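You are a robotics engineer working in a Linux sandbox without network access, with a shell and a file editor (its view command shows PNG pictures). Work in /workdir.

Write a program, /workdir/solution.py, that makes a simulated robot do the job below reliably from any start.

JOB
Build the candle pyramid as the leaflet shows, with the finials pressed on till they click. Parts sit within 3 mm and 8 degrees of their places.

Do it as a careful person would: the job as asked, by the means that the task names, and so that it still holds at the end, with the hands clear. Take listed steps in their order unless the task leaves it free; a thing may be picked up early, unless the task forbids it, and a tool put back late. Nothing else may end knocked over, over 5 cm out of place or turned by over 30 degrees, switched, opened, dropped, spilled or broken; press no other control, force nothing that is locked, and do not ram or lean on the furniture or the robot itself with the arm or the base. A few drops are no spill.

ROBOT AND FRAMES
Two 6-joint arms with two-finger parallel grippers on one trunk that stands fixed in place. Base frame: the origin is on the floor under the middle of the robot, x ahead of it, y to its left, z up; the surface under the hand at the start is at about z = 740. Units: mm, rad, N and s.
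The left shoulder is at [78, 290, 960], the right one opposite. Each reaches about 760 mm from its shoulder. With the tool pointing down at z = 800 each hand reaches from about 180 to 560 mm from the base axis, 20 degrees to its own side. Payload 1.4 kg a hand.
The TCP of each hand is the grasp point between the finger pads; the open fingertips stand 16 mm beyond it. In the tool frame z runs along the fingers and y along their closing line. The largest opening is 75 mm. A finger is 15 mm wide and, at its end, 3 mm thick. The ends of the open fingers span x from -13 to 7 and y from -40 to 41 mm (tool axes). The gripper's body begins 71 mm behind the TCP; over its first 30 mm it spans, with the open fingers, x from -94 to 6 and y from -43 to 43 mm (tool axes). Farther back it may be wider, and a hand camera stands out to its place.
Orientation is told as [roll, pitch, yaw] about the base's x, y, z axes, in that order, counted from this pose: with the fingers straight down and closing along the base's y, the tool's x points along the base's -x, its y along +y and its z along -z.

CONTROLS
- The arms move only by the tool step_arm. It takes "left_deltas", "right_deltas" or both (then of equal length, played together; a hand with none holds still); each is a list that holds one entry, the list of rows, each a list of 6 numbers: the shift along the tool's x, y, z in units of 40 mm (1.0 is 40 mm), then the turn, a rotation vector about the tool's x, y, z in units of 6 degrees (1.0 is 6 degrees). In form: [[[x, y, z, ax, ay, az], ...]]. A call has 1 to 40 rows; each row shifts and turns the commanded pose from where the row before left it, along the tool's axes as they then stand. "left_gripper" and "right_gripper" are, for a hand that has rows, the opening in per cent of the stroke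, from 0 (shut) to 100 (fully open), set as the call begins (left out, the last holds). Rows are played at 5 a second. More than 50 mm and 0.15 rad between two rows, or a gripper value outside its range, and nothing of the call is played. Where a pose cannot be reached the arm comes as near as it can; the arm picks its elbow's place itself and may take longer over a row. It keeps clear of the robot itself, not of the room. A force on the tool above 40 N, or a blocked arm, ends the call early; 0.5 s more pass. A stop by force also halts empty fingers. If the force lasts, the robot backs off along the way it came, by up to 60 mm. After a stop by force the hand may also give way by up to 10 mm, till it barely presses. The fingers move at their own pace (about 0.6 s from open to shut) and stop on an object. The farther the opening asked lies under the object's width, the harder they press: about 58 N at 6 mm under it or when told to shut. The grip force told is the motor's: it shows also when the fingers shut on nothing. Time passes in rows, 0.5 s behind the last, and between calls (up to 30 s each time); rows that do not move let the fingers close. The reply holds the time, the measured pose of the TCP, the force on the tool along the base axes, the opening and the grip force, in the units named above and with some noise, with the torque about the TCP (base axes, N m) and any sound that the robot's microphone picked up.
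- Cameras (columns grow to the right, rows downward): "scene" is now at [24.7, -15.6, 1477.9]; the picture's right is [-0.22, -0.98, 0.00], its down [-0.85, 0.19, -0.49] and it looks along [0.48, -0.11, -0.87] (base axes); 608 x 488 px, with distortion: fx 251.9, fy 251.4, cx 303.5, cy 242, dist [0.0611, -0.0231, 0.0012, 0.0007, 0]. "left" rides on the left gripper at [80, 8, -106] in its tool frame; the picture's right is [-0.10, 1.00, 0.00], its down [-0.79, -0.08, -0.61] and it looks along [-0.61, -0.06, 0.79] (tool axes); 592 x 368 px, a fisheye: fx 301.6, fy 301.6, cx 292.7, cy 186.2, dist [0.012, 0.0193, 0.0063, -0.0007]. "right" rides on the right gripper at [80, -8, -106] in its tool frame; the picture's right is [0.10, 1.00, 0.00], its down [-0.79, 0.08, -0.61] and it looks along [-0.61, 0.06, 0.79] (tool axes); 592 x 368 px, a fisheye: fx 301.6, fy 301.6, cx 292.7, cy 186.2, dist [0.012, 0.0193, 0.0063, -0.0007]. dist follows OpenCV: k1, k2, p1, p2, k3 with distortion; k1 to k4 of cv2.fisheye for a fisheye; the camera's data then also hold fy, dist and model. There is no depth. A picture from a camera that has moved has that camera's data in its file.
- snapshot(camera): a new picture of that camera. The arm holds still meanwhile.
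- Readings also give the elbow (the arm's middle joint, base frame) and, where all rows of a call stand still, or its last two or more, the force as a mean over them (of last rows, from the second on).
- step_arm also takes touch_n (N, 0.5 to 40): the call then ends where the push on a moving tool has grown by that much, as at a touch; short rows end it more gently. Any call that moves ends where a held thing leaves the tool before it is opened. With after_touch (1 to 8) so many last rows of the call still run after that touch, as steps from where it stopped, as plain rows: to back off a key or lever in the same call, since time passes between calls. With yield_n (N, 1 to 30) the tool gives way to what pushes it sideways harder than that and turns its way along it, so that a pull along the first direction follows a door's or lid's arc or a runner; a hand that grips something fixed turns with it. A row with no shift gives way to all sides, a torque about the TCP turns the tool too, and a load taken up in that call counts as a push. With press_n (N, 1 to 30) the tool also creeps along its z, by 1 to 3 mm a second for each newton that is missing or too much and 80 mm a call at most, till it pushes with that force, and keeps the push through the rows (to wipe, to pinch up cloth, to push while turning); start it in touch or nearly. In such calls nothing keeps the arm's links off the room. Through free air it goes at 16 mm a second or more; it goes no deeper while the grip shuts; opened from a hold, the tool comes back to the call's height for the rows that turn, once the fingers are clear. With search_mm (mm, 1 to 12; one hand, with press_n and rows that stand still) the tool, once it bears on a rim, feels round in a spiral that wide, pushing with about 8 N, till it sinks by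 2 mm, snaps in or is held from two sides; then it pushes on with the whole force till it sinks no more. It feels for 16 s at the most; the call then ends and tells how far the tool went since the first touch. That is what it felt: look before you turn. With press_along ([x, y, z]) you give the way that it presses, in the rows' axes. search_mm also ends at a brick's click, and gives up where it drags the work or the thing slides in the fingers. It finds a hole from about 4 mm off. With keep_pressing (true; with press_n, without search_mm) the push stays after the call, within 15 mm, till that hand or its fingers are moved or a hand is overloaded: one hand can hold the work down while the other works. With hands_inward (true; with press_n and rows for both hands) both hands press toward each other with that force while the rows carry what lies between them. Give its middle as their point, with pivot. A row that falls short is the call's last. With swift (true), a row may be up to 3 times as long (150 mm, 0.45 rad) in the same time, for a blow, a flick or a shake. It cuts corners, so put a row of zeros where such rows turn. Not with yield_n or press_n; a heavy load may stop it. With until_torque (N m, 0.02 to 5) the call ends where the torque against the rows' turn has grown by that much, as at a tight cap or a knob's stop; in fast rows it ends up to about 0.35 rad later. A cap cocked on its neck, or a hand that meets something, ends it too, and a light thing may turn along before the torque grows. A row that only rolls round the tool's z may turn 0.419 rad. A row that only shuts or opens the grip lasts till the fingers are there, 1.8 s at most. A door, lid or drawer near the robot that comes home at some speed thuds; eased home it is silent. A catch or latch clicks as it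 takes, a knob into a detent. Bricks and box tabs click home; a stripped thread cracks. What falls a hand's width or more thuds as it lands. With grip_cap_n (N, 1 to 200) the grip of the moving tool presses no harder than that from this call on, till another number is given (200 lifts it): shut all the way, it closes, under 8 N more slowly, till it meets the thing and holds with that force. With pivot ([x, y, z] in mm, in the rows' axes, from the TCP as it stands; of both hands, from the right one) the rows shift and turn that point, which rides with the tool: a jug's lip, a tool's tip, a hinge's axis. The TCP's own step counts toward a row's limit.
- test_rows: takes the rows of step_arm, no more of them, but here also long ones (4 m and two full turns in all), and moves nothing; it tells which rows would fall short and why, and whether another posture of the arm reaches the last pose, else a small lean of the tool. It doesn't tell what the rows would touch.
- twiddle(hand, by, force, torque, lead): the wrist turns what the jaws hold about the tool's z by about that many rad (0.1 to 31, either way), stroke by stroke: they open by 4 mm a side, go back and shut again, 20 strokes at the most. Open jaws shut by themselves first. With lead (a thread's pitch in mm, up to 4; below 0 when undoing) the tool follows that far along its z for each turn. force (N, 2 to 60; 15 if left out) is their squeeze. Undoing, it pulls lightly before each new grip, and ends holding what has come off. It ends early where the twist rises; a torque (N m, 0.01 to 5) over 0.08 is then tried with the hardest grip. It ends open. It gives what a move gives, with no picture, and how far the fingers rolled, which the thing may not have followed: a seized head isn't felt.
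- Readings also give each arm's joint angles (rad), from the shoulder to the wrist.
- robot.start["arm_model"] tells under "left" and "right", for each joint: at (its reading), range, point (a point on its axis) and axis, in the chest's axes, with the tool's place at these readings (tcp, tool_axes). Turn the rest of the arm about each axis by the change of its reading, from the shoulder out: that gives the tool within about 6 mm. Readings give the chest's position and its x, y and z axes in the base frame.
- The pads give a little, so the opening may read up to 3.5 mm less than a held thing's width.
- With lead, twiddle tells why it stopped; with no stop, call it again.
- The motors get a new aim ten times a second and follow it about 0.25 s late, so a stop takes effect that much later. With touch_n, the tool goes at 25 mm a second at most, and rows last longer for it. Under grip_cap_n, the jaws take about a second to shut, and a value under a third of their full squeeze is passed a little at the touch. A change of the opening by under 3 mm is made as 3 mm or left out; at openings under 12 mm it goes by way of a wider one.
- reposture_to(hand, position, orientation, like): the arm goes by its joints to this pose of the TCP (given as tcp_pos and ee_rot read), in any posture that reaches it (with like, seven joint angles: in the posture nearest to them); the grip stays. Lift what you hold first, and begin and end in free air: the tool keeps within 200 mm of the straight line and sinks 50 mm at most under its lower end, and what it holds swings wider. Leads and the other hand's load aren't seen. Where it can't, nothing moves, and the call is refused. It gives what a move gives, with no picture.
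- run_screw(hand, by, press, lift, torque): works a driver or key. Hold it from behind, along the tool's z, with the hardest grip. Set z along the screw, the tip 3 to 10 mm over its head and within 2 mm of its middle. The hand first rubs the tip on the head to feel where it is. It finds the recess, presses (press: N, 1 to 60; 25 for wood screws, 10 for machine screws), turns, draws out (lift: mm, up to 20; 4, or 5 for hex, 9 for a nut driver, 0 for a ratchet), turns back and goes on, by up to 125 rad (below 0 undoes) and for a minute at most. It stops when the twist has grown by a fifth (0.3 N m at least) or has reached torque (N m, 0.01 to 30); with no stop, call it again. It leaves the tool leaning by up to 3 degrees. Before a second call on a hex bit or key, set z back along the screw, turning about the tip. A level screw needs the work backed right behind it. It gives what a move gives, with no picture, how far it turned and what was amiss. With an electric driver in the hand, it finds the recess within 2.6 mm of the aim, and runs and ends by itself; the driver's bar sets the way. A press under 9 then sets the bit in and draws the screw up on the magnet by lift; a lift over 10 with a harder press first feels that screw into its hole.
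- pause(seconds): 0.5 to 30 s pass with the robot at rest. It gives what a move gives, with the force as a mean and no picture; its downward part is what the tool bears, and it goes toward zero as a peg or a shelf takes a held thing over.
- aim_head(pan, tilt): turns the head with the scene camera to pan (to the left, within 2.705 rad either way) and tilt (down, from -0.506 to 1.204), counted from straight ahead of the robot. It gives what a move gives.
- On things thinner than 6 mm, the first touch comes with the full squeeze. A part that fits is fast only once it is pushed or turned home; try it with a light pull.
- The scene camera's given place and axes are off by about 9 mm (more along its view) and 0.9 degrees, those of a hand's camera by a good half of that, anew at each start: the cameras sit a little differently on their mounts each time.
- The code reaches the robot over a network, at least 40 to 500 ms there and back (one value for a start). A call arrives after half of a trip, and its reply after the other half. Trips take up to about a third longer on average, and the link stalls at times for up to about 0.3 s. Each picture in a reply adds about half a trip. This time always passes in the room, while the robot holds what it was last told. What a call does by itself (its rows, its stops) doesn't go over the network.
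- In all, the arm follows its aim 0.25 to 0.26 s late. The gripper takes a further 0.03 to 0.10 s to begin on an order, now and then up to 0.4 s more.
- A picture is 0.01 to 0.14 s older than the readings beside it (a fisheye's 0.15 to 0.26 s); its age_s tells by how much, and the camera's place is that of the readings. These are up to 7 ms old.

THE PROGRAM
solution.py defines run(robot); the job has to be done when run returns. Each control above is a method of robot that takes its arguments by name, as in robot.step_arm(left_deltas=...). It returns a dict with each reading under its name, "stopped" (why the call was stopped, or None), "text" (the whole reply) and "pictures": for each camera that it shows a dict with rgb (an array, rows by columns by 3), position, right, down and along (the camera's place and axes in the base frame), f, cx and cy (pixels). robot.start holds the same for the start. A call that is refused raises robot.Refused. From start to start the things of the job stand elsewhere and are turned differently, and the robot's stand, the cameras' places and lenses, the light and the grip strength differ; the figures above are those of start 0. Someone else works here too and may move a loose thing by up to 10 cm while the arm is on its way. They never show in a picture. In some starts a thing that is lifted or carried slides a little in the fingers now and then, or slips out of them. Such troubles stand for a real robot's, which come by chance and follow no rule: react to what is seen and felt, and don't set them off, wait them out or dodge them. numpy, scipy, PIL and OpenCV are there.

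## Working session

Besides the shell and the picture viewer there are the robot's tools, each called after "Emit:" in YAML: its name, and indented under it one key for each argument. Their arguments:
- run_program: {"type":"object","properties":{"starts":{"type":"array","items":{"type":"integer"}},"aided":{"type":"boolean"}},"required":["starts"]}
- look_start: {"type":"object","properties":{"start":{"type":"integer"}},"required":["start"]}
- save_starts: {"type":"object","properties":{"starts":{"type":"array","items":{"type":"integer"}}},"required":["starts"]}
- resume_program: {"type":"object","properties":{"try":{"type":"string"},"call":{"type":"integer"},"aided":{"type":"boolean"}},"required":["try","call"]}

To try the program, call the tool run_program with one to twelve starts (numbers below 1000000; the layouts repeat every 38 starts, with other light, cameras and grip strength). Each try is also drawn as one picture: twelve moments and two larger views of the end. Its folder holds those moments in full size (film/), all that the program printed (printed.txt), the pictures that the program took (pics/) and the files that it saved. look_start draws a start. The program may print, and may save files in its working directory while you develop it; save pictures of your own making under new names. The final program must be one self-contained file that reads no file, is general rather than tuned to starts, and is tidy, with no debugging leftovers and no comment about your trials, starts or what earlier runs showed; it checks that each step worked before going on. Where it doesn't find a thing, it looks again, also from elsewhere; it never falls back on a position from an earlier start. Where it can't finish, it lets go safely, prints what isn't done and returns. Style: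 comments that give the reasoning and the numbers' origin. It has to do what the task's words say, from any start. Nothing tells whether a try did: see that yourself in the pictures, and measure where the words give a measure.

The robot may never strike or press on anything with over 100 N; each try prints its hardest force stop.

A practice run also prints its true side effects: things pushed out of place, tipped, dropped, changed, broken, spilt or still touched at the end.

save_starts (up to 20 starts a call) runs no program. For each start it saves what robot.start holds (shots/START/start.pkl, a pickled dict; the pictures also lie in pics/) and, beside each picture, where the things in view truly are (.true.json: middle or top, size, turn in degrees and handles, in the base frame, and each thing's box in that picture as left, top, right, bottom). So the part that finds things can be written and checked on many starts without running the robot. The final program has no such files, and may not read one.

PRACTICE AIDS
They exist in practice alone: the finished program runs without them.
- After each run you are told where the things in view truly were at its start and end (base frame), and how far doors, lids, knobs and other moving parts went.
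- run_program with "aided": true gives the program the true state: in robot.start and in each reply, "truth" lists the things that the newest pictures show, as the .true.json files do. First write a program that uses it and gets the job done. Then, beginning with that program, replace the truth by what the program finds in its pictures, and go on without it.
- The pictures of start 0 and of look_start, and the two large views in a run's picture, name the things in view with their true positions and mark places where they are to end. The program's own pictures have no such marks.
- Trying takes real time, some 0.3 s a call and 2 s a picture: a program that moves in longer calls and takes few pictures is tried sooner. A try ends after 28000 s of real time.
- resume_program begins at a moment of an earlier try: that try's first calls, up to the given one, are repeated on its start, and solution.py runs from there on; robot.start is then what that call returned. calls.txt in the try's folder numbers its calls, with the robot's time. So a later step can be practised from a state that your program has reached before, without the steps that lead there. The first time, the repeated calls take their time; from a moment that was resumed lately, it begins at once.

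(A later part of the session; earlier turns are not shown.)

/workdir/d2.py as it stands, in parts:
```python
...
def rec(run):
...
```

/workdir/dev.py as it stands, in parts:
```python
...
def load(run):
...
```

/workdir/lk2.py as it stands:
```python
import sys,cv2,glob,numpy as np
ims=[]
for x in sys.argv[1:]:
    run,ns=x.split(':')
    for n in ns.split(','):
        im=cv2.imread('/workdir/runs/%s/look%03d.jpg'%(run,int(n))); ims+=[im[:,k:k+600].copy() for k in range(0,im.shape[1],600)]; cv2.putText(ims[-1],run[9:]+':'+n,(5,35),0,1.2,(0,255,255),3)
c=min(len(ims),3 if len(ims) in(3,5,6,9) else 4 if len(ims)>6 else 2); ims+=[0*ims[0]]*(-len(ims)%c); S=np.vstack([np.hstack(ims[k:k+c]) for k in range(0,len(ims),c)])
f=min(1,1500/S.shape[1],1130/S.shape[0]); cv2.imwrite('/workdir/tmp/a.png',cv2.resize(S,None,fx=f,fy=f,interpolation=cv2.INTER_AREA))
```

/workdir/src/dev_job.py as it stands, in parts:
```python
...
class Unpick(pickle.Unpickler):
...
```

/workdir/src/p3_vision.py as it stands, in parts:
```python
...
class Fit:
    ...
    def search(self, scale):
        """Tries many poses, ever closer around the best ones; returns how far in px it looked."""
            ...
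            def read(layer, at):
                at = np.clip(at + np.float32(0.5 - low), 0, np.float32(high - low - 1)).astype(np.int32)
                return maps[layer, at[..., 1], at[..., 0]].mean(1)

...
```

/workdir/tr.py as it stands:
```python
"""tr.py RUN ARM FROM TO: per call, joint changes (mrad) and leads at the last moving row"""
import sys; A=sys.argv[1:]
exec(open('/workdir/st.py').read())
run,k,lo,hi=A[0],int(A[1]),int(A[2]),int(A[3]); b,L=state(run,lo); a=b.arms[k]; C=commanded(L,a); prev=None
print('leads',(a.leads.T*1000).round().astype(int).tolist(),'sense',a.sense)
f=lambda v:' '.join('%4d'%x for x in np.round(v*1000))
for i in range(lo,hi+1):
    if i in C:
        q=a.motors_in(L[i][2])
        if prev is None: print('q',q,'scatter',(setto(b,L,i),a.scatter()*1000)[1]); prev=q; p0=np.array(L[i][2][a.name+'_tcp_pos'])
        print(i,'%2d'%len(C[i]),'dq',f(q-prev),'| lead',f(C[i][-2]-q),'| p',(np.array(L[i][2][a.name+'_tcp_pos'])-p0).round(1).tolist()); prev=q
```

```bash
cd /workdir && cat > tmp/q1.py <<'E'
exec(open('/workdir/st.py').read())
import glob
for d in sorted(glob.glob('/workdir/runs/03[5-9]_start*')):
    run=os.path.basename(d)
    try: _,L=rec(run)
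    except Exception as e: print(run,e); continue
    last=0
    for i,(n,k,r) in enumerate(L):
        m=re.search(r'stops so far: (\d+)',r.get('text',''))
        if m and int(m[1])!=last:
            last=int(m[1]); print(run,i,n,[x for x in k],'stopped=',r.get('stopped'))
            print('   ',[l[:330] for l in r['text'].split('\n') if not re.match(r'(time_s|chest|head|truth|(left|right)(_(tcp|ee|ft|open|fing|elbow|joint|wrist)| joints))',l)][:6], [x for x in r if not re.match('left|right|chest|head',x)])
E
python tmp/q1.py
```

```text
035_start25 1082 step_arm ['right_deltas'] stopped= stopped in row 7 (right hand): the force on the tool passed its limit at 65 N (the readings are from after the stop); the commanded pose is now the measured one
    ['stops so far: 1, the hardest at 65 N', 'stopped in row 7 (right hand): the force on the tool passed its limit at 65 N (the readings are from after the stop); the commanded pose is now the measured one'] ['stopped', 'text', 'time_s', 'stops so far', 'stopped in row 7 (right hand)', 'truth', 'pictures']
035_start25 1289 step_arm ['right_deltas'] stopped= stopped in row 4 (right hand): the arm was blocked (hand on something outside); the commanded pose is now the measured one
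    ['stops so far: 2, the hardest at 65 N', 'stopped in row 4 (right hand): the arm was blocked (hand on something outside); the commanded pose is now the measured one'] ['stopped', 'text', 'time_s', 'stops so far', 'stopped in row 4 (right hand)', 'truth', 'pictures']
036_start2 1134 step_arm ['right_deltas'] stopped= stopped in row 4 (right hand): the arm was blocked (hand on something outside); the commanded pose is now the measured one
    ['stops so far: 1', 'stopped in row 4 (right hand): the arm was blocked (hand on something outside); the commanded pose is now the measured one'] ['stopped', 'text', 'time_s', 'stops so far', 'stopped in row 4 (right hand)', 'truth', 'pictures']
038_start21 1013 step_arm ['left_deltas'] stopped= stopped in row 4 (left hand): the arm was blocked (hand on something outside); the commanded pose is now the measured one
    ['stops so far: 1', 'stopped in row 4 (left hand): the arm was blocked (hand on something outside); the commanded pose is now the measured one'] ['stopped', 'text', 'time_s', 'stops so far', 'stopped in row 4 (left hand)', 'truth', 'pictures']
038_start26 544 step_arm ['left_deltas'] stopped= stopped in row 4 (left hand): the arm was blocked; the commanded pose is now the measured one
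    ['stops so far: 1', 'stopped in row 4 (left hand): the arm was blocked; the commanded pose is now the measured one'] ['stopped', 'text', 'time_s', 'stops so far', 'stopped in row 4 (left hand)', 'truth', 'pictures']
038_start33 754 step_arm ['left_deltas'] stopped= stopped in row 4 (left hand): the arm was blocked (hand on something outside); the commanded pose is now the measured one
    ['stops so far: 1', 'stopped in row 4 (left hand): the arm was blocked (hand on something outside); the commanded pose is now the measured one'] ['stopped', 'text', 'time_s', 'stops so far', 'stopped in row 4 (left hand)', 'truth', 'pictures']
```

```bash
cd /workdir && grep -l reposture *.py src/*.py tmp/*.py 2>/dev/null; grep -l reposture runs/*/calls.txt | head; python tr.py 038_start26 0 538 552 | cut -c1-170; grep -E "^ *5(3[5-9]|4[0-9]) " runs/038_start26/log.txt | cut -c1-150; python tr.py 038_start21 0 1007 1020 | cut -c1-170;  python tr.py 038_start33 0 750 760 | cut -c1-170
```

```text
runs/009_start10/calls.txt
runs/011_start10/calls.txt
runs/012_start10/calls.txt
leads [[2, 1, 2, -8, 10, 3], [9, 27, 17, 23, 21, 14]] sense [ 1 -1 -1 -1 -1 -1]
q [-0.24  1.12  1.01  0.23  0.74  0.61] scatter [1.86 3.59 6.37 3.86 1.69 1.83]
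538  7 dq    0    0    0    0    0    0 | lead    5   58   -3  -31   10   -7 | p [0.0, 0.0, 0.0]
539 12 dq   -1   -1    5    1   -5    4 | lead  -10   54   13   20  -28    7 | p [-0.9, 0.6, -1.9]
540 12 dq    1    0   10  -12    6   -2 | lead  -12   99   38   96  -66   13 | p [-2.0, 0.6, -3.9]
541  4 dq    2   -2   14   -7    5   -2 | lead   -1  128   53  172  -95    2 | p [-3.9, 1.7, -6.5]
542  4 dq    1   -2   14   -7    0    1 | lead   -1  158   70  220 -120    0 | p [-5.6, 2.9, -9.4]
543  4 dq    1   -6   19  -17   -2    0 | lead    0  191   82  280 -146    2 | p [-6.3, 3.7, -10.9]
544  4 dq   -1  -15   22  -45    8   10 | lead    1  231   95  363 -182   -8 | p [-2.8, 1.8, -3.7]
545  4 dq    1   -1   -4   -1    6   -1 | lead    4    2   -1  -11    4   -6 | p [-1.8, 1.2, -1.1]
546  4 dq    0    0   -2    4    0   -6 | lead    5    0   -3  -15   10   -1 | p [-2.3, 1.2, -1.0]
547  4 dq    0    1   -5   12    0    0 | lead    5   -1    2  -27    9   -1 | p [-3.2, 1.4, -1.2]
548  6 dq    0   -6  -74  122    0   -8 | lead    5  -86   19  -25   10    1 | p [-5.2, 1.5, 14.0]
552 13 dq    0 -130 -166  293    0   -4 | lead    4 -104  111  -45   10   -3 | p [-12.1, 3.3, 117.3]
 535    dipped [-0.71  0.63 -1.18]
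 537   look 81 ba72 ca82 | va82 ba79 ca85 arm [-0.2  0.   0. ]
 537    seen [-0.59  0.56 -0.87]
 538    lowered [ 3.55 -0.3  10.84]
 539    push 4 [2.61 0.64 8.88]
 540    push 8 [1.43 0.34 6.91]
 541    push 12 [-0.87  1.29  4.36]
 542    push 16 [-2.73  2.63  1.42]
 543    push 20 [-3.31  3.5   0.02]
 544  HEARD None stopped in row 4 (left hand): the arm was blocked; the commanded pose is now the measured one
leads [[-4, -5, 9, -10, 0, -7], [10, 31, 24, 15, 23, 20]] sense [ 1 -1 -1 -1 -1  1]
q [-0.09  0.92  1.25  0.93  0.92 -1.7 ] scatter [1.97 3.12 5.15 3.85 1.5  2.58]
1007  4 dq    0    0    0    0    0    0 | lead   -2   65   36   11 -123   -9 | p [0.0, 0.0, 0.0]
1008  4 dq    0    3    1    2    3    0 | lead   -3   90   50   26 -200  -11 | p [-0.7, 0.0, -1.4]
1009  4 dq    1    2    3   -5    3    0 | lead   -3  114   62   41 -267  -14 | p [-0.8, 0.1, -2.3]
1010  4 dq    1    1    8   -3    2   -2 | lead   -4  138   68   48 -331  -14 | p [-2.0, 0.6, -4.5]
1011  4 dq    0    9    2    0    5    0 | lead   -3  153   86   50 -400  -17 | p [-3.0, 0.3, -8.0]
1012  4 dq    1    4    4   -4   -1    0 | lead   -4  179   96   56 -461  -20 | p [-3.4, 1.0, -10.9]
1013  4 dq    0  -13   -7   -8   24    6 | lead   -3  220  119   65 -550  -30 | p [-0.1, -0.8, 1.0]
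1014  4 dq    0    0    0   -2    7    0 | lead    1   -4    1  -16    2   -1 | p [0.1, -1.3, 2.4]
1015  4 dq    1    1   -1    0    0    1 | lead    0   -6    2  -18    9   -2 | p [0.3, -1.0, 2.4]
1016  4 dq   -1    0   -1    1    1    0 | lead    0   -6    3  -20    7   -2 | p [0.2, -1.4, 2.6]
1017  6 dq    0  -32  -39   88   -3   -1 | lead    0  -52  -19   11   12    0 | p [-1.3, -1.0, 25.4]
leads [[2, -2, 0, -12, 4, -6], [11, 24, 18, 28, 23, 13]] sense [ 1 -1 -1  1 -1  1]
q [ 0.05  0.87  1.24  0.88  0.74 -1.66] scatter [1.96 3.11 5.14 3.53 1.51 2.26]
750  4 dq    0    0    0    0    0    0 | lead    0  135   75   53 -296   -7 | p [0.0, 0.0, 0.0]
751  4 dq    0    2    2   -7   -4   -2 | lead    0  159   88   63 -353   -7 | p [0.6, 0.6, -1.7]
752  4 dq    0   11    4   -3   -2    0 | lead    0  173  100   69 -412   -9 | p [-0.5, 0.9, -8.2]
753  4 dq    2    3    1   -5   -3    0 | lead   -1  202  114   73 -470  -12 | p [-0.1, 2.0, -10.3]
754  4 dq   -1  -32    6   -2   20    4 | lead    1  261  121   76 -550  -18 | p [0.3, -0.2, 5.8]
755  4 dq    0   -4   -6   -2   12    0 | lead    4    0    4  -13    7    8 | p [2.2, -1.2, 11.2]
756  4 dq    0    0    0    1    2    0 | lead    4   -4   -2  -16   16    8 | p [2.0, -1.2, 11.8]
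757  4 dq    0    0    1    0    0    0 | lead    4   -4   -3  -16   16    7 | p [2.0, -1.1, 11.7]
758  6 dq    0   -5  -69   82    0   -1 | lead    4  -65  -18   29   18    8 | p [4.4, -1.3, 30.7]
```

```bash
cd /workdir && grep -E "^ *5(4[4-9]|5[0-9]|6[0-9]) " runs/038_start26/log.txt | cut -c1-150 | head -8; grep -E "^ *10(0[5-9]|1[0-9]|2[0-2]) " runs/038_start21/log.txt | cut -c1-150;  grep -E "^ *7(4[8-9]|5[0-9]|6[0-2]) " runs/038_start33/log.txt | cut -c1-150; for r in 009 011 012; do ls runs/${r}_start10; grep -n -B1 -A2 reposture runs/${r}_start10/calls.txt | cut -c1-220 | head -14; done
```

```text
 544  HEARD None stopped in row 4 (left hand): the arm was blocked; the commanded pose is now the measured one
 550   look 82 ba72 ca84 | va82 ba79 ca94 arm [ 0.3 -0.4  0.6]
 550 RESULT [-6.52  8.05  3.78] 20.70
 550   fallen tr60 tr88 tr74 tr84 pi81 pi81 pi81 pi83
 551 FETCH candle for [645.98  58.13 760.12] cost 22.25
 551   pick [639.7   66.   796.74] tilt 21 left 8.50 [ 0.23 -0.71 -0.66]
 555     settle 2 [-0.54 -0.33  0.91] [-0.13  0.55  0.01]
 557   look 83 ba73 ca93 arm [ 2.9  1.  -0.8]
1005   look 162 lo84 ba56 cr59 pi66 fi69 | ba63 cr37 pi77 fi59 arm [-0.2 -0.5 -0.4]
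1005    seen [-0.31  0.35 -3.08]
1006    push 4 [-0.28  2.04 -0.04]
1007    push 8 [-1.42  2.18 -1.96]
1008    push 12 [-2.3   2.16 -3.42]
1009    push 16 [-2.32  2.15 -4.33]
1010    push 20 [-3.65  2.69 -6.53]
1011    push 24 [ -4.93   2.36 -10.08]
1012    push 28 [ -5.44   3.07 -12.96]
1013  HEARD None stopped in row 4 (left hand): the arm was blocked (hand on something outside); the commanded pose is now the measured one
1019   look 163 lo86 ba61 cr62 pi71 fi72 | ba61 cr42 pi73 fi79 arm [-0.4 -0.5  0.1]
1019 RESULT [ 0.09 -0.07  1.64] 1.02
1019   fallen tr42 tr42 tr42 tr42 pi42 pi42 pi66 pi42 ca42 ca42 ca42 ca42
1020   pick [520.93  83.63 896.69] tilt 1 left 1.41 [ 0.54 -0.22 -0.81]
 748    push 12 [-2.    0.67 -5.59]
 749    push 16 [-2.59  1.01 -8.96]
 750    push 20 [ -2.82   1.2  -10.84]
 751    push 24 [ -2.18   1.86 -12.62]
 752    push 28 [ -3.6    2.17 -18.96]
 753    push 32 [ -3.15   3.34 -21.08]
 754  HEARD None stopped in row 4 (left hand): the arm was blocked (hand on something outside); the commanded pose is now the measured one
 760   look 120 lo78 wi85 ba61 cr69 fi72 | ba63 cr65 fi64 arm [-0.5  0.3 -0. ]
 760 RESULT [ 0.33 -0.16  1.88] 0.24
 760   fallen tr42 tr42 tr42 tr42 pi42 pi42 pi42 pi42 ca42 ca42 ca42 ca42
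 761   pick [563.87 183.64 896.82] tilt 0 left 1.41 [ 0.57 -0.08 -0.82]
calls.txt
film.png
log.pkl
printed.txt
solution.py
17-17 29.5 s step_arm
18:18 30.4 s reposture_to
19-19 32.0 s step_arm
20:20 32.9 s reposture_to
21-21 34.6 s step_arm
22:22 35.5 s reposture_to
23-23 37.2 s step_arm
24:24 38.1 s reposture_to
25-25 39.8 s step_arm
26:26 40.7 s reposture_to
27-27 42.4 s step_arm
28:28 43.3 s reposture_to
29-29 45.0 s step_arm
30:30 45.9 s reposture_to
calls.txt
film.png
log.pkl
printed.txt
solution.py
1-1 2.2 s step_arm
2:2 3.1 s reposture_to
3-3 5.1 s step_arm
4:4 6.0 s reposture_to
5-5 8.3 s step_arm
6-6 9.5 s pause
--
14-14 21.5 s step_arm
15:15 22.4 s reposture_to
16-16 23.6 s pause
17-17 23.8 s snapshot
calls.txt
film.png
log.pkl
printed.txt
solution.py
1-1 2.2 s step_arm
2:2 3.1 s reposture_to
3-3 5.1 s step_arm
4:4 6.0 s reposture_to
5-5 6.2 s snapshot
6-6 7.2 s step_arm
--
16-16 22.8 s step_arm
17:17 23.7 s reposture_to
18-18 24.9 s pause
19-19 25.1 s snapshot
--
23-23 31.8 s step_arm
24:24 32.7 s reposture_to
```

```bash
cd /workdir; grep -n -B8 -A8 reposture runs/012_start10/solution.py | cut -c1-190 | head -60; grep -n -B12 -A8 reposture runs/009_start10/solution.py | cut -c1-190 | tail -32; cut -c1-200 runs/009_start10/printed.txt | sed -n 1,50p
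```

```text
117-    def lin(s,p,R=None,mm=12,**k):
118-        ss=s.s;s.s=0;p0,Ra=s.true(s.des);s.s=ss
119-        return s.follow([s.inv(*a) for a in line(p0,Ra,np.array(p,float),Ra if R is None else R,mm,5)],**k)
120-    def jnt(s,p,R,**k):
121-        q=s.inv(np.array(p,float),R); n=int(max(np.abs(q-s.des).max()/.1,np.linalg.norm(s.true(s.des)[0]-p)/25))+1
122-        r=s.follow([s.des+(q-s.des)*(i+1)/n for i in range(n)],**k); s.sync(); return r
123-    def sync(s):
124-        p,R=s.x.cmd[s.h]; a=s.true()[0]
125:        try: s.x.call('reposture_to',hand=s.h,position=[float(v) for v in p],orientation=[float(v) for v in Rot.from_matrix(R@R0).as_euler('xyz')],like=s.x.r[s.h+'_joint angles'])
126-        except s.x.robot.Refused: print('  sync refused')
127-    def grip(s,mm,**k): return s.follow([s.des]*3,grip=mm/.75,**k)
128-def mount(h):
129-    s=SIDE[h]; U,_,V=np.linalg.svd(np.array([[-.0975*s,-.7878,-.6081],[.9952,-.0772*s,-.0596*s],[0,-.611,.7916]])); return np.array([80,8.*s,-106]),U@V
130-def main(x):
131-    cal=pickle.load(open('/workdir/tmp/cal_start10.pkl','rb')); snap=x.snap
132-    L,R=A(x,'left',cal),A(x,'right',cal)
133-    def view(a,P,head,pitch,dist,ang=17):
90-    x=X(robot)
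91-    try: main(x)
92-    finally: x.save()
93-def main(x):
94-    go,snap,goj=x.go,x.snap,x.goj
95-    h='right'
96-    band=np.array([10,24,14,24,20,17])/1000; rng=np.random.default_rng(0)
97-    goj(h,[430,-110,940],(35,20),grip=30)
98-    q0=ik(h,*x.cmd[h]); J=jac(h,q0); dz=np.linalg.solve(J,[0,0,-1,0,0,0]); print('dz',dz*1000)
99-    sg=np.array([1,1,1,-1,1,1]); f=sg*band; x.quiet=True
100-    def repo():
101-        p,R=x.cmd[h]; t=x.r['time_s']
102:        r=x.call('reposture_to',hand=h,position=[float(v) for v in p],orientation=[float(v) for v in Rot.from_matrix(R@R0).as_euler('xyz')],like=x.r[h+'_joint angles'])
103-        print('repo',(ik(h,*pose(r,h))-q0)*1000,r['time_s']-t,extra(r))
104-    A=.012;n=2
105-    path=[-f-sg*A,-f-sg*A,f*.8-sg*A]+[f-sg*A*(1-(i+1)/n) for i in range(n)]
106-    for k in range(24):
107-        r=x.play(h,[fk(h,q0+d) for d in path]); print((ik(h,*pose(r,h))-q0)*1000,r[h+'_tcp_pos'])
108-        if k>=15: repo()
109-    for d in(.004,.004,.0014,.0014,.0014,.0004,.0004,.0004,.0004):
110-        r=x.call('step_arm',right_deltas=[[[0,d,0,0,0,0]]*20]); print(d,r[h+'_tcp_pos'])
1 r goq [ 430. -110.  940.] -> [418.2, -114.1, 943.5] [ -0.5 -18.4  33.4] [-9.2, -3.5, -1.2] 23.0 0.1 
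dz [-0.    0.34  3.5  -3.84 -0.   -0.  ]
[-2.56  1.51  4.35  3.62 -2.32 -4.88] [428.6, -111.7, 938.0]
[-1.   -0.47  9.41 -8.78 -0.69  0.8 ] [429.8, -110.4, 937.8]
[ 1.67  1.9   5.72 -0.32 -1.2  -0.79] [428.3, -109.9, 937.6]
[-0.06  0.7   5.74 -1.14 -1.37 -0.44] [428.8, -110.4, 938.1]
[3.34 8.27 4.02 1.71 1.59 4.26] [427.9, -109.6, 935.5]
[ 2.83  6.91 -2.94  2.83  2.5   4.1 ] [429.5, -109.2, 938.0]
[ 0.16  8.28 -1.92 -2.92 -2.56 -0.14] [430.7, -109.1, 937.4]
[-0.21  5.15 -3.26  5.31 -0.49  1.21] [429.5, -110.2, 938.7]
[ 2.03  4.51  1.47 -2.9   0.07  4.46] [429.7, -109.0, 937.9]
[-1.12  8.93  0.66  4.6   0.14  0.03] [428.9, -111.1, 936.1]
[-0.67  6.69 -7.48  5.68  1.74  2.77] [430.6, -110.2, 939.3]
[ 0.48 10.73 -9.57  5.75  1.72  1.88] [430.8, -109.6, 938.3]
[-0.82  9.09 -3.32 -1.05  3.01  0.76] [431.2, -110.3, 937.4]
[-1.95  7.47 -3.2   1.89 -0.2   2.45] [430.5, -110.5, 937.9]
[ 1.29  5.57 -4.69 -1.09  2.09  5.79] [431.0, -109.0, 939.2]
[-1.73  4.75 -5.6  -1.21  0.81  3.04] [431.8, -109.9, 939.8]
repo [-0.75  5.28 -3.09 -2.4   2.08  5.75] 0.8999999999999986 
[ 0.67  2.35 -2.11 -0.56  2.85  2.39] [430.6, -109.8, 939.7]
repo [ 1.07  1.15  3.91 -7.46  3.41  4.75] 0.8999999999999986 
[ 3.29  2.12  2.63 -0.28  5.05  6.52] [429.0, -109.6, 938.4]
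repo [ 2.94  1.72  3.1  -2.29  4.36  8.16] 0.8999999999999986 
[ 2.62  4.08 -0.47  0.62 -0.94  1.19] [429.3, -108.9, 938.5]
repo [ 3.23  2.65  1.43 -4.15  1.06  2.91] 0.8999999999999986 
[-0.83  2.9   1.77 -1.5  -0.55  2.71] [429.9, -110.2, 938.4]
repo [ 0.01  2.55  2.46 -3.21  2.26  5.44] 0.9000000000000057 
[ 0.31  6.27 -0.9   4.43  2.72  3.47] [429.2, -110.6, 937.6]
repo [ 0.34  6.25 -0.86  4.37  3.06  4.45] 0.8999999999999986 
[ 0.44  2.13 -1.51  2.45  0.21  4.84] [429.6, -109.8, 939.5]
repo [0.94 1.07 0.18 0.46 2.91 7.26] 0.8999999999999986 
[-0.22  1.46 -1.24  2.21 -2.5  -2.33] [429.7, -109.9, 939.7]
repo [ 0.49  1.54 -1.33  1.91 -0.28 -1.65] 0.8999999999999986 
[ 2.45  2.26 -0.41 -1.89  0.79  2.17] [430.0, -108.9, 939.3]
repo [ 2.07  1.48  1.81 -5.39  1.08  3.79] 0.8999999999999986 
0.004 [428.9, -106.4, 939.1]
0.004 [426.1, -102.4, 938.4]
0.0014 [425.6, -100.9, 938.3]
0.0014 [424.4, -99.3, 938.0]
0.0014 [423.2, -98.6, 937.0]
0.0004 [423.2, -98.6, 937.0]
0.0004 [423.2, -98.6, 937.0]
0.0004 [423.2, -98.6, 937.0]
0.0004 [423.2, -98.6, 937.0]
```

```bash
cd /workdir && sed -n 596,622p runs/038_start34/log.txt | cut -c1-230; python tr.py 038_start34 1 944 973 | cut -c1-150
```

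```text
 946   base now [295.44 -44.27 740.01] -1.08
 946 FETCH finial for [414.91 -22.22 879.7 ] cost 9.82
 946   pick [ 207.52 -133.05  748.58] tilt 95 right 7.82 [-0.13  0.48 -0.87]
 950     settle 1 [ 0.3  -1.62 -1.83] [-0.39  0.45 -1.22]
 952   look 146 lo90 fi50 arm [ 0.  -2.9  1.3]
 953     settle 1 [-1.1  -0.48  0.06] [ 0.09 -0.21 -0.68]
 955   look 147 lo90 fi41 arm [ 1.3  0.3 -0. ]
 959     settle 3 [ 5.72 -0.62 -3.05] [ 0.93  1.45 -0.27]
 959 TROUBLE the right arm does not get to where it is sent
 961 FETCH finial for [414.91 -22.22 879.7 ] cost 13.71
 961   pick [ 208.65 -133.07  748.59] tilt 95 right 9.87 [-0.21  0.73 -0.64]
 965     settle 3 [0.35 0.27 0.35] [-0.74  0.22 -0.69]
 967   look 148 lo86 wi78 fi55 arm [ 1.6 -0.4  1.1]
 971     settle 4 [-1.56 -0.34  0.02] [ 0.38 -0.49 -0.26]
 972  HEARD None None row 6: the arm would meet the robot's body; short by 7.0 mm and 0.0 rad)
 972 TROUBLE the right arm stopped: a row fell short
 974 FETCH finial for [414.91 -22.22 879.7 ] cost 14.03
 974   pick [ 205.72 -131.01  748.72] tilt 95 right 7.81 [-0.15  0.47 -0.87]
 977     settle 2 [ 0.42 -0.3  -0.33] [-1.18 -0.39 -0.8 ]
 979   look 149 lo90 fi49 arm [ 0.5 -1.6  1.4]
 981     settle 2 [-0.07  0.24  0.37] [-0.38  0.05 -0.56]
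 983   look 150 lo91 fi39 arm [-1.7  0.2 -0.7]
 987     settle 3 [ 5.47  1.82 -2.7 ] [ 0.34  1.36 -0.4 ]
 987 TROUBLE the right arm does not get to where it is sent
1020   fallen tr62 tr78 tr80 tr84 pi80 pi84 pi84 pi80 ca95 ca96 ca96 ca97
1020 FETCH finial for [415.62 -21.85 879.71] cost 17.25
1020   pick [ 204.44 -131.34  748.72] tilt 95 right 8.71 [-0.19  0.32 -0.93]
leads [[-16, 7, -16, -5, -18, -3], [7, 26, 20, 23, 21, 11]] sense [ 1 -1 -1 -1 -1 -1]
q [ 0.28 -0.07  2.59  0.66 -0.57  1.64] scatter [3.48 3.57 2.99 4.13 1.5  4.02]
949 20 dq    0    0    0    0    0    0 | lead  -17   17   -2  -24  -24  -20 | p [0.0, 0.0, 0.0]
950  5 dq    5   -1    0    0   23   10 | lead  -19   19  -18   -7   16  -21 | p [0.5, -1.7, -2.8]
951  9 dq   -5  269   89 -361   -7  -10 | lead  -28   39   -9  -21  -16  -42 | p [2.1, -1.3, -63.2]
953  6 dq  -11   22  -23   11    2  -34 | lead  -28   39  -38   33   16  -45 | p [6.4, -2.5, -64.4]
954  9 dq    1  251   19 -241   -5  -13 | lead  -21   48  -43  -30   -3  -41 | p [-0.9, -3.6, -110.7]
956  6 dq  -10   12   -3   -5  -15  -20 | lead  -25   46  -46  -36   36  -28 | p [-0.8, -3.7, -110.8]
957  6 dq   -1    1   -1    0   -1    8 | lead  -14   46  -50  -44   43    9 | p [-0.4, -3.6, -110.8]
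958  6 dq    0    0    0    0   -1    6 | lead  -12   48  -53  -49   55    6 | p [-0.1, -3.5, -110.6]
959  4 dq   -1    0    0   -2   -2   -2 | lead  -19   27  -25    0   -6  -27 | p [0.2, -3.3, -110.3]
960 15 dq    0 -566 -136  690    0   -3 | lead  -20   14  -37   30   -9  -27 | p [3.2, -2.5, 14.0]
961 20 dq -973  179 -884  465  582 -1605 | lead   -6   49  -42   16   10  -18 | p [74.3, -370.9, 125.2]
962 31 dq 1101 -292  812 -415 -890 -1324 | lead  -17   18    4   -9  -26  -65 | p [0.6, -4.4, 26.2]
963  6 dq   -1    1   13   -1  -15   -7 | lead  -29   46   -3   24  -21  -69 | p [-3.6, -4.1, 24.3]
964  6 dq    0    1   -4    0    3  -11 | lead  -33   47  -43   28   13  -69 | p [-1.9, -3.7, 24.8]
965  5 dq    0   -5    0   -1   14    2 | lead  -22   14  -21    7   12  -40 | p [-0.6, -5.2, 24.3]
966 12 dq   -2  317  189 -492   -9  -16 | lead  -35   49  -12   -4  -25  -66 | p [-2.4, -5.1, -67.0]
968  6 dq    5    5  -13    3  -14  -29 | lead  -21   46  -43   53  -21  -65 | p [0.7, -0.8, -64.9]
969  5 dq    0   -3    0    2    0    0 | lead  -24   15  -24   49  -14  -46 | p [0.9, -0.9, -64.3]
970  5 dq    0    0    0    4    0    0 | lead  -24   31  -25   54  -14  -46 | p [-0.1, -1.2, -64.3]
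971  5 dq   -2    0   -1    9    0   -2 | lead  -22   30  -24   49  -14  -44 | p [-1.0, -2.0, -64.4]
972  7 dq    2  181   34 -208   -3    5 | lead  -26   61  -18   13  -11  -51 | p [-3.8, -2.3, -100.4]
973 15 dq   -5 -479 -223  692   -1   -9 | lead  -19   12  -25   38  -13  -37 | p [1.2, -1.2, 26.0]
```

```bash
cd /workdir && cat > tmp/q1.py <<'E'
exec(open('/workdir/st.py').read())
import glob
for d in sorted(glob.glob('/workdir/runs/038_start*')):
    R=[]
    for f in sorted(glob.glob(d+'/state*.pkl'),key=lambda f:int(f.split('state')[-1][:-4]))[:10]:
        b=Unpick(open(f,'rb')).load(); R.append([a.leads[:,0]*1000 for a in b.arms])
    print(d[-7:],np.mean(R,0).round().astype(int).tolist())
E
python tmp/q1.py; grep -c "short by" runs/038*/log.txt | tr '\n' ' '; sed -n 680,688p runs/038_start34/log.txt | cut -c1-200; sed -n 733,775p runs/038_start34/log.txt | cut -c1-200
```

```text
start21 [[-4, 0, -8, 5, -3, -4], [-3, -9, 9, -12, 0, 2]]
start23 [[-2, -7, -7, 8, -4, 1], [-2, -9, 4, -3, 0, -3]]
start24 [[-4, -5, 4, -3, -1, -2], [0, -5, -2, 2, 1, 0]]
start26 [[1, 1, -4, -1, 3, 0], [0, -5, -6, 6, 3, 1]]
start27 [[-1, -5, 0, 0, -2, -3], [-7, -8, 6, -1, -3, -4]]
start29 [[1, -4, -3, -1, 1, 2], [3, -3, -9, 4, 2, 6]]
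start30 [[3, 0, -7, -1, 3, 1], [-1, -5, -5, 3, 4, 2]]
start32 [[0, -3, -2, -2, 3, 1], [-1, -2, -7, 2, 4, 0]]
start33 [[1, -5, 0, -4, 3, 1], [-2, -4, -5, 5, 1, -3]]
start34 [[3, 2, -8, 1, 2, 2], [-2, 1, -11, 8, -2, -1]]
start35 [[-1, -2, -8, 4, 0, -3], [0, -5, -4, 3, 0, -1]]
start36 [[2, -6, 3, -6, 1, 2], [2, -4, -5, 2, 5, 0]]
runs/038_start21/log.txt:0 runs/038_start23/log.txt:0 runs/038_start24/log.txt:0 runs/038_start26/log.txt:0 runs/038_start27/log.txt:0 runs/038_start29/log.txt:0 runs/038_start30/log.txt:0 runs/038_start32/log.txt:1 runs/038_start33/log.txt:0 runs/038_start34/log.txt:1 runs/038_start35/log.txt:0 runs/038_start36/log.txt:0 1111    dipped [-1.22 -0.41 -6.1 ]
1113   look 166 cr0 fa73 | va66 wi68 ba66 tu56 cr48 fa68 arm [ 0.  -0.1 -0. ]
1113    seen [-1.19 -0.52 -5.98]
1113     settle 0 [1.19 0.52 0.  ] [ 0.34  0.18 -0.16]
1116   look 167 fa62 | va66 wi69 ba65 tu55 cr45 fa17 arm [0. 0. 0.]
1116    miss [ 43.69 -36.19] h 73.13 [-7.1  -8.22  0.  ]
1120     settle 3 [-67.67  53.75 -68.02] [ -9.8  -12.37  -0.05]
1120 TROUBLE the left arm does not get to where it is sent
1126     settle 2 [1.98 0.66 0.06] [-0.32 -0.18 -0.09]
1221   look 181 ba65 cr57 fa53 | va64 wi93 ba61 tu55 cr50 fa17 arm [ 0.1  0.4 -0.6]
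1221    miss [-3.63  1.67] h 5.42 [-0.18  0.28 -0.  ]
1223   look 182 ba64 cr58 fa50 | va63 wi93 ba61 tu55 cr49 fa15 arm [-0.  -0.1 -0.1]
1223    miss [-4.07  1.82] h 5.50 [ 0.17  0.77 -0.  ]
1224     settle 1 [ 0.11 -0.36  0.65] [ 0.04 -0.12  0.18]
1226   look 183 ba65 cr55 fa51 | va63 wi93 ba60 tu53 cr48 fa17 arm [-0.  -0.3 -0.1]
1226    miss [-0.84  0.49] h 4.08 [0.73 0.83 0.  ]
1227    dipped [-1.04  0.7  -0.73]
1228    dipped [-1.05  0.95 -1.1 ]
1230   look 184 ba65 cr52 fa47 | va64 wi94 ba61 tu51 cr47 fa13 arm [-0.1 -0.5  0. ]
1230    seen [-1.78  0.82 -1.77]
1235   look 185 ba72 cr70 fa25 | va68 wi91 ba68 tu55 cr54 fa26 arm [-0.7 -0.3  0.8]
1235 TROUBLE the fan shaft is not where it was expected
1239 FETCH fan shaft for [470.18  -6.43 770.45] cost 2.00
1239   pick [470.59  -5.9  851.64] tilt 1 right 0.93 [ 0.46  0.45 -0.76]
1244     settle 4 [ 0.95 -0.76  1.1 ] [-0.03  0.29 -0.18]
1246   look 186 ba62 va85 fa32 arm [ 1.  -1.5 -0.6]
1246 TROUBLE the fan shaft is not where it was seen
1280   fallen tr60 tr79 tr75 tr83 pi91 pi87 pi87 pi78 ca96 ca96 ca96 ca97
1280   find fan shaft 0.13/0.00@[298, 48, 825] 0.11/0.00@[295, -141, 825]
1280   find fan shaft 0.15/0.00@[307, 77, 821] 0.13/0.00@[316, 48, 823]
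1280   find fan shaft 0.76/0.50@[350, 133, 748] 0.39/0.42@[337, 458, 716]
1280 FETCH fan shaft for [470.66  -3.79 770.9 ] cost 6.71
1280   pick [350.12 132.88 747.76] tilt 89 left 4.65 [-0.2  -0.02 -0.98]
1282   look 187 wi90 va79 fa65 arm [-1.5 -0.9  1.4]
1283     settle 1 [-0.57  0.41  0.63] [-0.86 -0.03  0.17]
1285   look 188 wi88 fa53 arm [ 0.2 -0.1  0. ]
1295     settle 10 [ 2.04 -1.51 -0.07] [-0.88  0.06 -1.11]
1295    at grasp [-2.04  1.51  0.07]
1296    opening 14.60 16 [136.07  -1.24  35.61]
1298   look 189 wi92 va52 fa47 arm [ 3.1 -2.9  1.9]
1298   deliver SEAT [471.38  -4.05 851.9 ] 1.56 [ 0.37 -0.91 -0.2 ]
1298 TROUBLE the left arm has no free way
1300   deliver SEAT [471.38  -4.05 851.9 ] 1.56 [ 0.37 -0.91 -0.2 ]
1305     settle 3 [0.6  0.06 2.15] [0.78 0.16 0.58]
1307     settle 1 [-0.32  1.61 -1.04] [-0.17 -0.38 -0.38]
1307    observer [-193.66 -193.66   58.22] 0.63 415 118
1308     settle 0 [-0.51  0.69 -0.83] [-0.09  0.26 -0.93]
1311   look 190 fa88 | va67 wi96 ba74 tu55 cr60 fa85 arm [-1.4  0.9  2.3]
1313     settle 2 [0.54 0.04 0.07] [ 0.1   0.26 -0.06]
1321     settle 7 [ 0.59 -0.03  0.37] [ 0.2   0.29 -0.1 ]
1323   look 191 fa87 | va69 wi96 ba74 tu55 cr57 fa87 arm [ 0.7 -0.3 -0.5]
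1323    miss [-0.55  0.31] h 3.97 [-0.04  0.13 -0.  ]
```

```bash
cd /workdir && sed -n 668,734p runs/038_start34/log.txt | grep -v settle | cut -c1-170; python lk2.py 038_start34:166,167,168,178,181,185
```

```text
1090   deliver SEAT [470.78  -4.85 851.17] 0.97 [ 0.51 -0.37 -0.77]
1096    observer [ -70.89 -264.55   58.22] 0.66 414 61
1099   look 163 fa76 | va69 wi68 ba65 tu56 cr49 fa81 arm [0.5 1.  3.8]
1106   look 164 fa73 | va67 wi68 ba66 tu55 cr50 fa61 arm [ 2.6 -0.3  4.1]
1106    miss [ 0.44 -1.17] h 1.64 [ 0.04 -0.27 -0.  ]
1110   look 165 fa75 | va68 wi70 ba66 tu54 cr50 fa66 arm [ 3.  -0.2  3.6]
1110    miss [-0.33 -0.48] h 1.33 [-0.13 -0.45 -0.  ]
1111    dipped [-1.22 -0.41 -6.1 ]
1113   look 166 cr0 fa73 | va66 wi68 ba66 tu56 cr48 fa68 arm [ 0.  -0.1 -0. ]
1113    seen [-1.19 -0.52 -5.98]
1116   look 167 fa62 | va66 wi69 ba65 tu55 cr45 fa17 arm [0. 0. 0.]
1116    miss [ 43.69 -36.19] h 73.13 [-7.1  -8.22  0.  ]
1120 TROUBLE the left arm does not get to where it is sent
1127   deliver SEAT [471.19  -4.49 851.09] 0.86 [ 0.55 -0.39 -0.74]
1135    observer [-136.94 -237.19   58.22] 0.72 414 40
1139   look 168 fa66 | va68 wi94 ba67 tu51 cr57 fa8 arm [0. 0. 0.]
1153   look 169 fa66 | va65 wi92 ba67 tu54 cr57 fa12 arm [0. 0. 0.]
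1153    miss [ 1.62 -1.85] h 5.47 [-0.4  -0.74 -0.  ]
1162   look 170 fa66 | va66 wi93 ba68 tu53 cr56 fa14 arm [0. 0. 0.]
1162    miss [ 0.73 -1.22] h 5.45 [-0.19 -0.27 -0.  ]
1166   look 171 fa66 | va64 wi93 ba66 tu53 cr55 fa11 arm [0. 0. 0.]
1166    miss [ 1.42 -0.46] h 4.93 [-0.38 -0.56 -0.  ]
1175   look 172 fa66 | va67 wi94 ba68 tu54 cr57 fa11 arm [0. 0. 0.]
1175    miss [ 1.42 -0.39] h 6.07 [-0.24 -0.45  0.  ]
1186   look 173 fa66 | va64 wi93 ba67 tu55 cr58 fa12 arm [0. 0. 0.]
1186    miss [0.14 0.35] h 5.28 [-0.15 -0.37 -0.  ]
1187    dipped [-0.93  0.87 -6.19]
1189   look 174 cr88 fa67 | va66 wi93 ba69 tu55 cr56 fa12 arm [-1.9  0.1  0.1]
1189    seen [ 1.21 -0.79 -5.15]
1192   look 175 ba63 cr53 fa57 | va62 wi93 ba61 tu55 cr52 fa12 arm [ 1.5 -2.5  0.1]
1192    miss [-7.52  3.46] h 6.60 [2.25 2.11 0.  ]
1199   look 176 ba65 cr49 fa50 | va63 wi93 ba60 tu53 cr53 fa11 arm [-0.5 -1.8  0.1]
1199    miss [-3.32 -1.23] h 4.65 [0.94 1.52 0.  ]
1207   look 177 ba65 cr52 fa52 | va64 wi94 ba66 tu52 cr59 fa11 arm [-0.4  0.2  0.6]
1207    miss [0.41 1.24] h 5.72 [ 0.5   0.76 -0.  ]
1208    dipped [1.27 0.55 0.62]
1209    dipped [ 0.54  1.12 -2.22]
1211   look 178 ba64 cr45 fa48 | va62 wi94 ba59 tu52 cr48 fa13 arm [-0.1  0.2 -0.4]
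1211    seen [-1.36  2.34  0.32]
1214   look 179 ba66 cr53 fa52 | va66 wi94 ba67 tu50 cr50 fa13 arm [ 0.4 -0.6  0.5]
1214    miss [-0.27  1.88] h 8.09 [ 0.39  0.74 -0.  ]
1218   look 180 ba64 cr54 fa51 | va65 wi93 ba67 tu53 cr55 fa16 arm [-0.5  0.2  0.1]
1218    miss [-1.34  0.18] h 6.50 [-1.06 -0.64 -0.  ]
1221   look 181 ba65 cr57 fa53 | va64 wi93 ba61 tu55 cr50 fa17 arm [ 0.1  0.4 -0.6]
1221    miss [-3.63  1.67] h 5.42 [-0.18  0.28 -0.  ]
```

View /workdir/tmp/a.png

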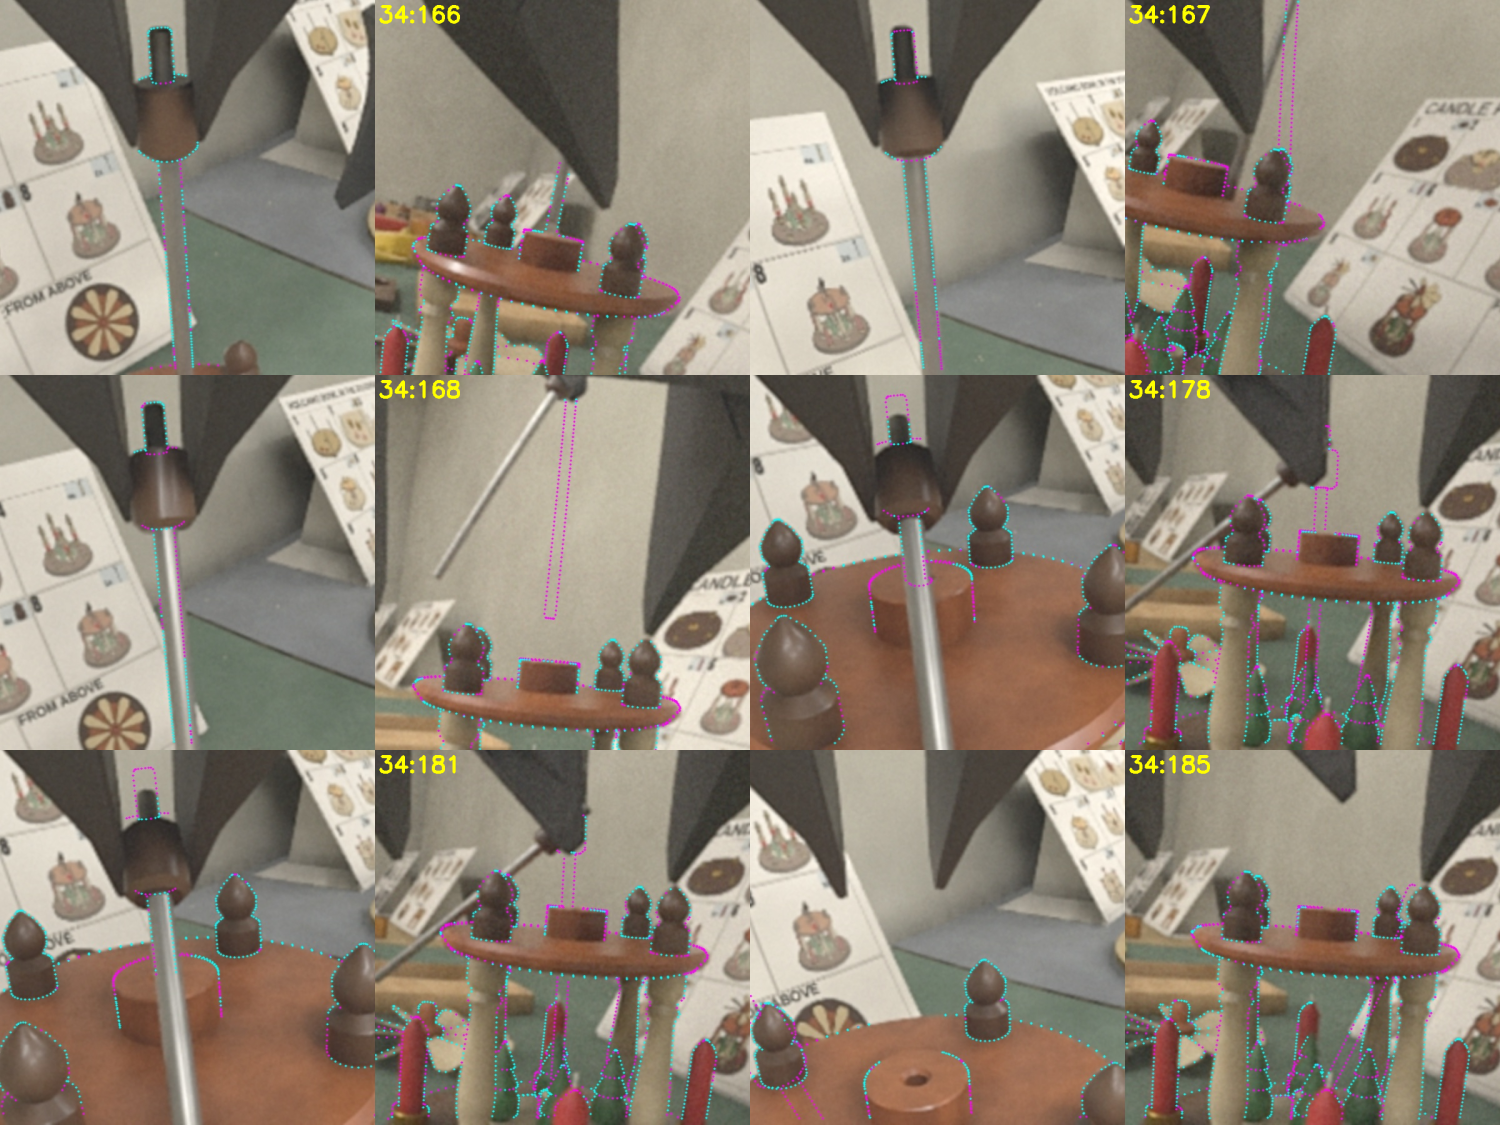

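```bash
cd /workdir && for s in 27 36; do grep -A400 "FETCH fan" runs/038_start$s/log.txt | grep -v settle | sed -n '6,200p' | awk '/TROUBLE/{print; exit} {print}' | sed -E 's/ +/ /g; s/(va|wi|lo)[0-9]+ //g' | cut -c1-110; done
```

```text
 934 opening 14.50 16 [ 91.04 -1.19 113.8 ]
 935 observer [ 126.88 -219.77 118.33] 0.68 939 22
 941 look 141 fa71 | ba57 fa69 arm [-0.6 -3.4 0.5]
 941 rack [0.69 0.62] [-0.13 0.27 -0.01] [ 0.16 -1.28 28.67]
 942 look 142 fa72 arm [0. 0. 0.]
 942 deliver SEAT [471.98 10.6 851.42] 0.96 [ 0.54 -0.32 -0.78]
 952 observer [ -0. -220.08 46.78] 0.81 449 4
 955 look 143 fa84 | ba59 tu47 cr65 fa55 arm [-2.6 -0.4 -1.7]
 963 look 144 fa81 | ba59 tu47 cr65 fa52 arm [ 1.1 1.4 -0.6]
 963 miss [0.93 1.59] h 3.71 [-0.06 -0.6 -0. ]
 968 look 145 fa80 | ba58 tu46 cr65 fa56 arm [ 0.5 0.4 -0.1]
 968 miss [-0.09 0.51] h 3.41 [ 0.3 0.15 -0. ]
 969 dipped [0.66 0.11 0.14]
 970 dipped [0.68 0.23 0.14]
 972 look 146 cr95 fa81 | ba59 tu47 cr62 fa59 arm [-1.3 -4.4 1.8]
 972 seen [ 0.25 -6.72 -0.46]
 976 look 147 fa86 | ba59 tu47 cr65 fa52 arm [1.8 1.8 1.1]
 976 miss [0.48 2.47] h 3.04 [-0. -0.15 -0. ]
 983 look 148 fa85 | ba58 tu47 cr65 fa57 arm [-1.6 0.6 -2.1]
 983 miss [0.42 1.08] h 8.23 [-0.13 -0.29 -0. ]
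 987 look 149 fa84 | ba60 tu47 cr66 fa57 arm [-0.2 -0.5 0.2]
 987 miss [-0.57 -0.34] h 6.66 [-0.3 0.16 0. ]
 992 look 150 fa84 | ba59 tu47 cr66 fa53 arm [ 1. 2.2 -0.5]
 992 miss [0.16 2.97] h 3.61 [-0.04 0.15 0. ]
 998 look 151 fa83 | ba60 tu48 cr66 fa52 arm [1.1 1.6 0.7]
 998 miss [0.84 1.67] h 2.67 [-0.07 -0.25 0. ]
1006 look 152 fa82 | ba57 tu46 cr64 fa52 arm [1.5 1.6 1.1]
1006 miss [0.86 2.31] h 2.53 [ 0.37 -0.28 0. ]
1010 look 153 fa80 | ba58 tu46 cr65 fa50 arm [0.9 0.1 0.2]
1010 miss [-0.66 0.44] h 2.48 [-0.05 -0.14 -0. ]
1014 look 154 fa81 | ba57 tu46 cr64 fa46 arm [1. 0.6 0.7]
1014 miss [0.06 0.76] h 2.10 [-0.24 -0.37 -0. ]
1026 look 155 fa81 | ba58 tu47 cr63 fa58 arm [-3.8 -0.3 -3.5]
1026 miss [-0.11 -0.06] h 10.70 [-0.19 -0.18 0. ]
1029 look 156 fa80 | ba60 tu47 cr64 fa54 arm [ 0.4 -0.2 -0.2]
1029 miss [-0.3 -0.06] h 5.04 [0.17 0.24 0. ]
1030 dipped [-0.7 -0.65 -0.1 ]
1031 dipped [-0.92 -0.89 -0.09]
1033 look 157 cr83 fa81 | ba59 tu47 cr64 fa57 arm [-2.3 -5.4 3. ]
1033 seen [-0.54 -9.78 -0.98]
1050 look 158 fa84 | ba59 tu46 cr63 fa58 arm [-0.5 -1.9 -0.6]
1050 miss [-1.09 -2. ] h 5.41 [ 0.09 -0.14 0. ]
1059 look 159 fa86 | ba60 tu45 cr63 fa52 arm [1.5 1.9 0.6]
1059 miss [0.31 2.7 ] h 3.47 [0.2 0.03 0. ]
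1064 look 160 fa83 | ba56 tu45 cr61 fa53 arm [-1.1 -1. -0.9]
1064 miss [-0.75 -0.8 ] h 5.00 [-0.25 0.12 -0. ]
1073 look 161 fa85 | ba59 tu45 cr63 fa52 arm [ 1.2 1.9 -0.2]
1073 miss [-0.01 3.37] h 4.37 [ 0.06 0.07 -0. ]
1082 look 162 fa84 | ba58 tu45 cr63 fa57 arm [-0.8 0.1 -0. ]
1082 miss [0.78 0. ] h 5.83 [-0.24 -0.14 0. ]
1092 look 163 fa84 | ba58 tu46 cr63 fa51 arm [ 0.8 1.3 -0.8]
1092 miss [0.04 2.08] h 4.24 [-0.39 -0.01 0. ]
1092 TROUBLE the fan shaft does not go in
1046 opening 14.60 16 [109.58 -1.91 96.66]
1047 observer [-110.04 -190.6 46.78] 0.81 1096 27
1052 look 161 fa78 | ba70 fa85 arm [-0.6 0.4 -0.4]
1052 rack [0.92 0.49] [ 0.45 0.75 -0.03] [ 6.12 -1.8 65.46]
1053 look 162 fa77 arm [0. 0. 0.]
1053 deliver SEAT [517.72 48.64 851.22] 0.85 [ 0.69 -0.34 -0.64]
1063 observer [-110.04 -190.6 46.78] 0.68 391 53
1066 look 163 fa78 | ba65 tu51 cr52 fa84 arm [-1.8 -0.1 0.1]
1079 look 164 fa79 | ba65 tu52 cr52 fa92 arm [0.6 0.3 0. ]
1079 miss [0.76 0.56] h 4.71 [ 0.12 -0.27 -0. ]
1085 look 165 fa80 | ba66 tu51 cr51 fa92 arm [0.1 0.2 0.1]
1085 miss [0.16 0.51] h 4.37 [-0.15 -0.3 0. ]
1086 dipped [-0.17 0.66 -1.38]
1087 dipped [ 0.13 1.1 -1.43]
1089 look 166 fa78 | ba64 tu49 cr48 fa92 arm [-0.2 0.2 0.2]
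1089 seen [ 0.88 1.26 -1.46]
1102 look 167 fa79 | ba65 tu49 cr51 fa89 arm [-0. 0.2 -0.2]
1102 miss [-0.78 0.73] h 4.50 [-0.16 -0.04 0. ]
1108 look 168 fa79 | ba65 tu50 cr51 fa92 arm [-0.3 0.2 -0.1]
1108 miss [-0.26 0.15] h 5.59 [ 0.18 0.29 -0. ]
1109 dipped [ 0.29 -0.04 -0. ]
1110 dipped [ 0.23 -0.11 0.07]
1112 look 169 fa80 | ba66 tu50 cr51 fa92 arm [-0.1 0.1 0.1]
1112 seen [0.19 0.07 0.18]
1120 look 170 fa79 | ba66 tu50 cr51 fa92 arm [0.2 0.2 0.4]
1120 miss [0.12 0.55] h 5.90 [ 0.06 -0.2 -0. ]
1121 dipped [0.67 0.27 0.06]
1122 dipped [ 0.55 0.19 -0.04]
1124 look 171 fa78 | ba64 tu50 cr49 fa92 arm [ 0. 0.2 -0.1]
1124 seen [0.56 0.48 0. ]
1135 look 172 fa79 | ba65 tu49 cr51 fa91 arm [-0.2 0.2 -0.4]
1135 miss [-0.14 0.13] h 6.55 [ 0.07 -0.09 0. ]
1136 dipped [-0.23 -0.68 0.4 ]
1137 dipped [-0.14 -0.68 0.4 ]
1139 look 173 fa79 | ba64 tu49 cr50 fa92 arm [-0.6 0.1 -0.5]
1139 seen [-0.09 -0.49 1.27]
1140 TROUBLE the fan shaft does not go in
```

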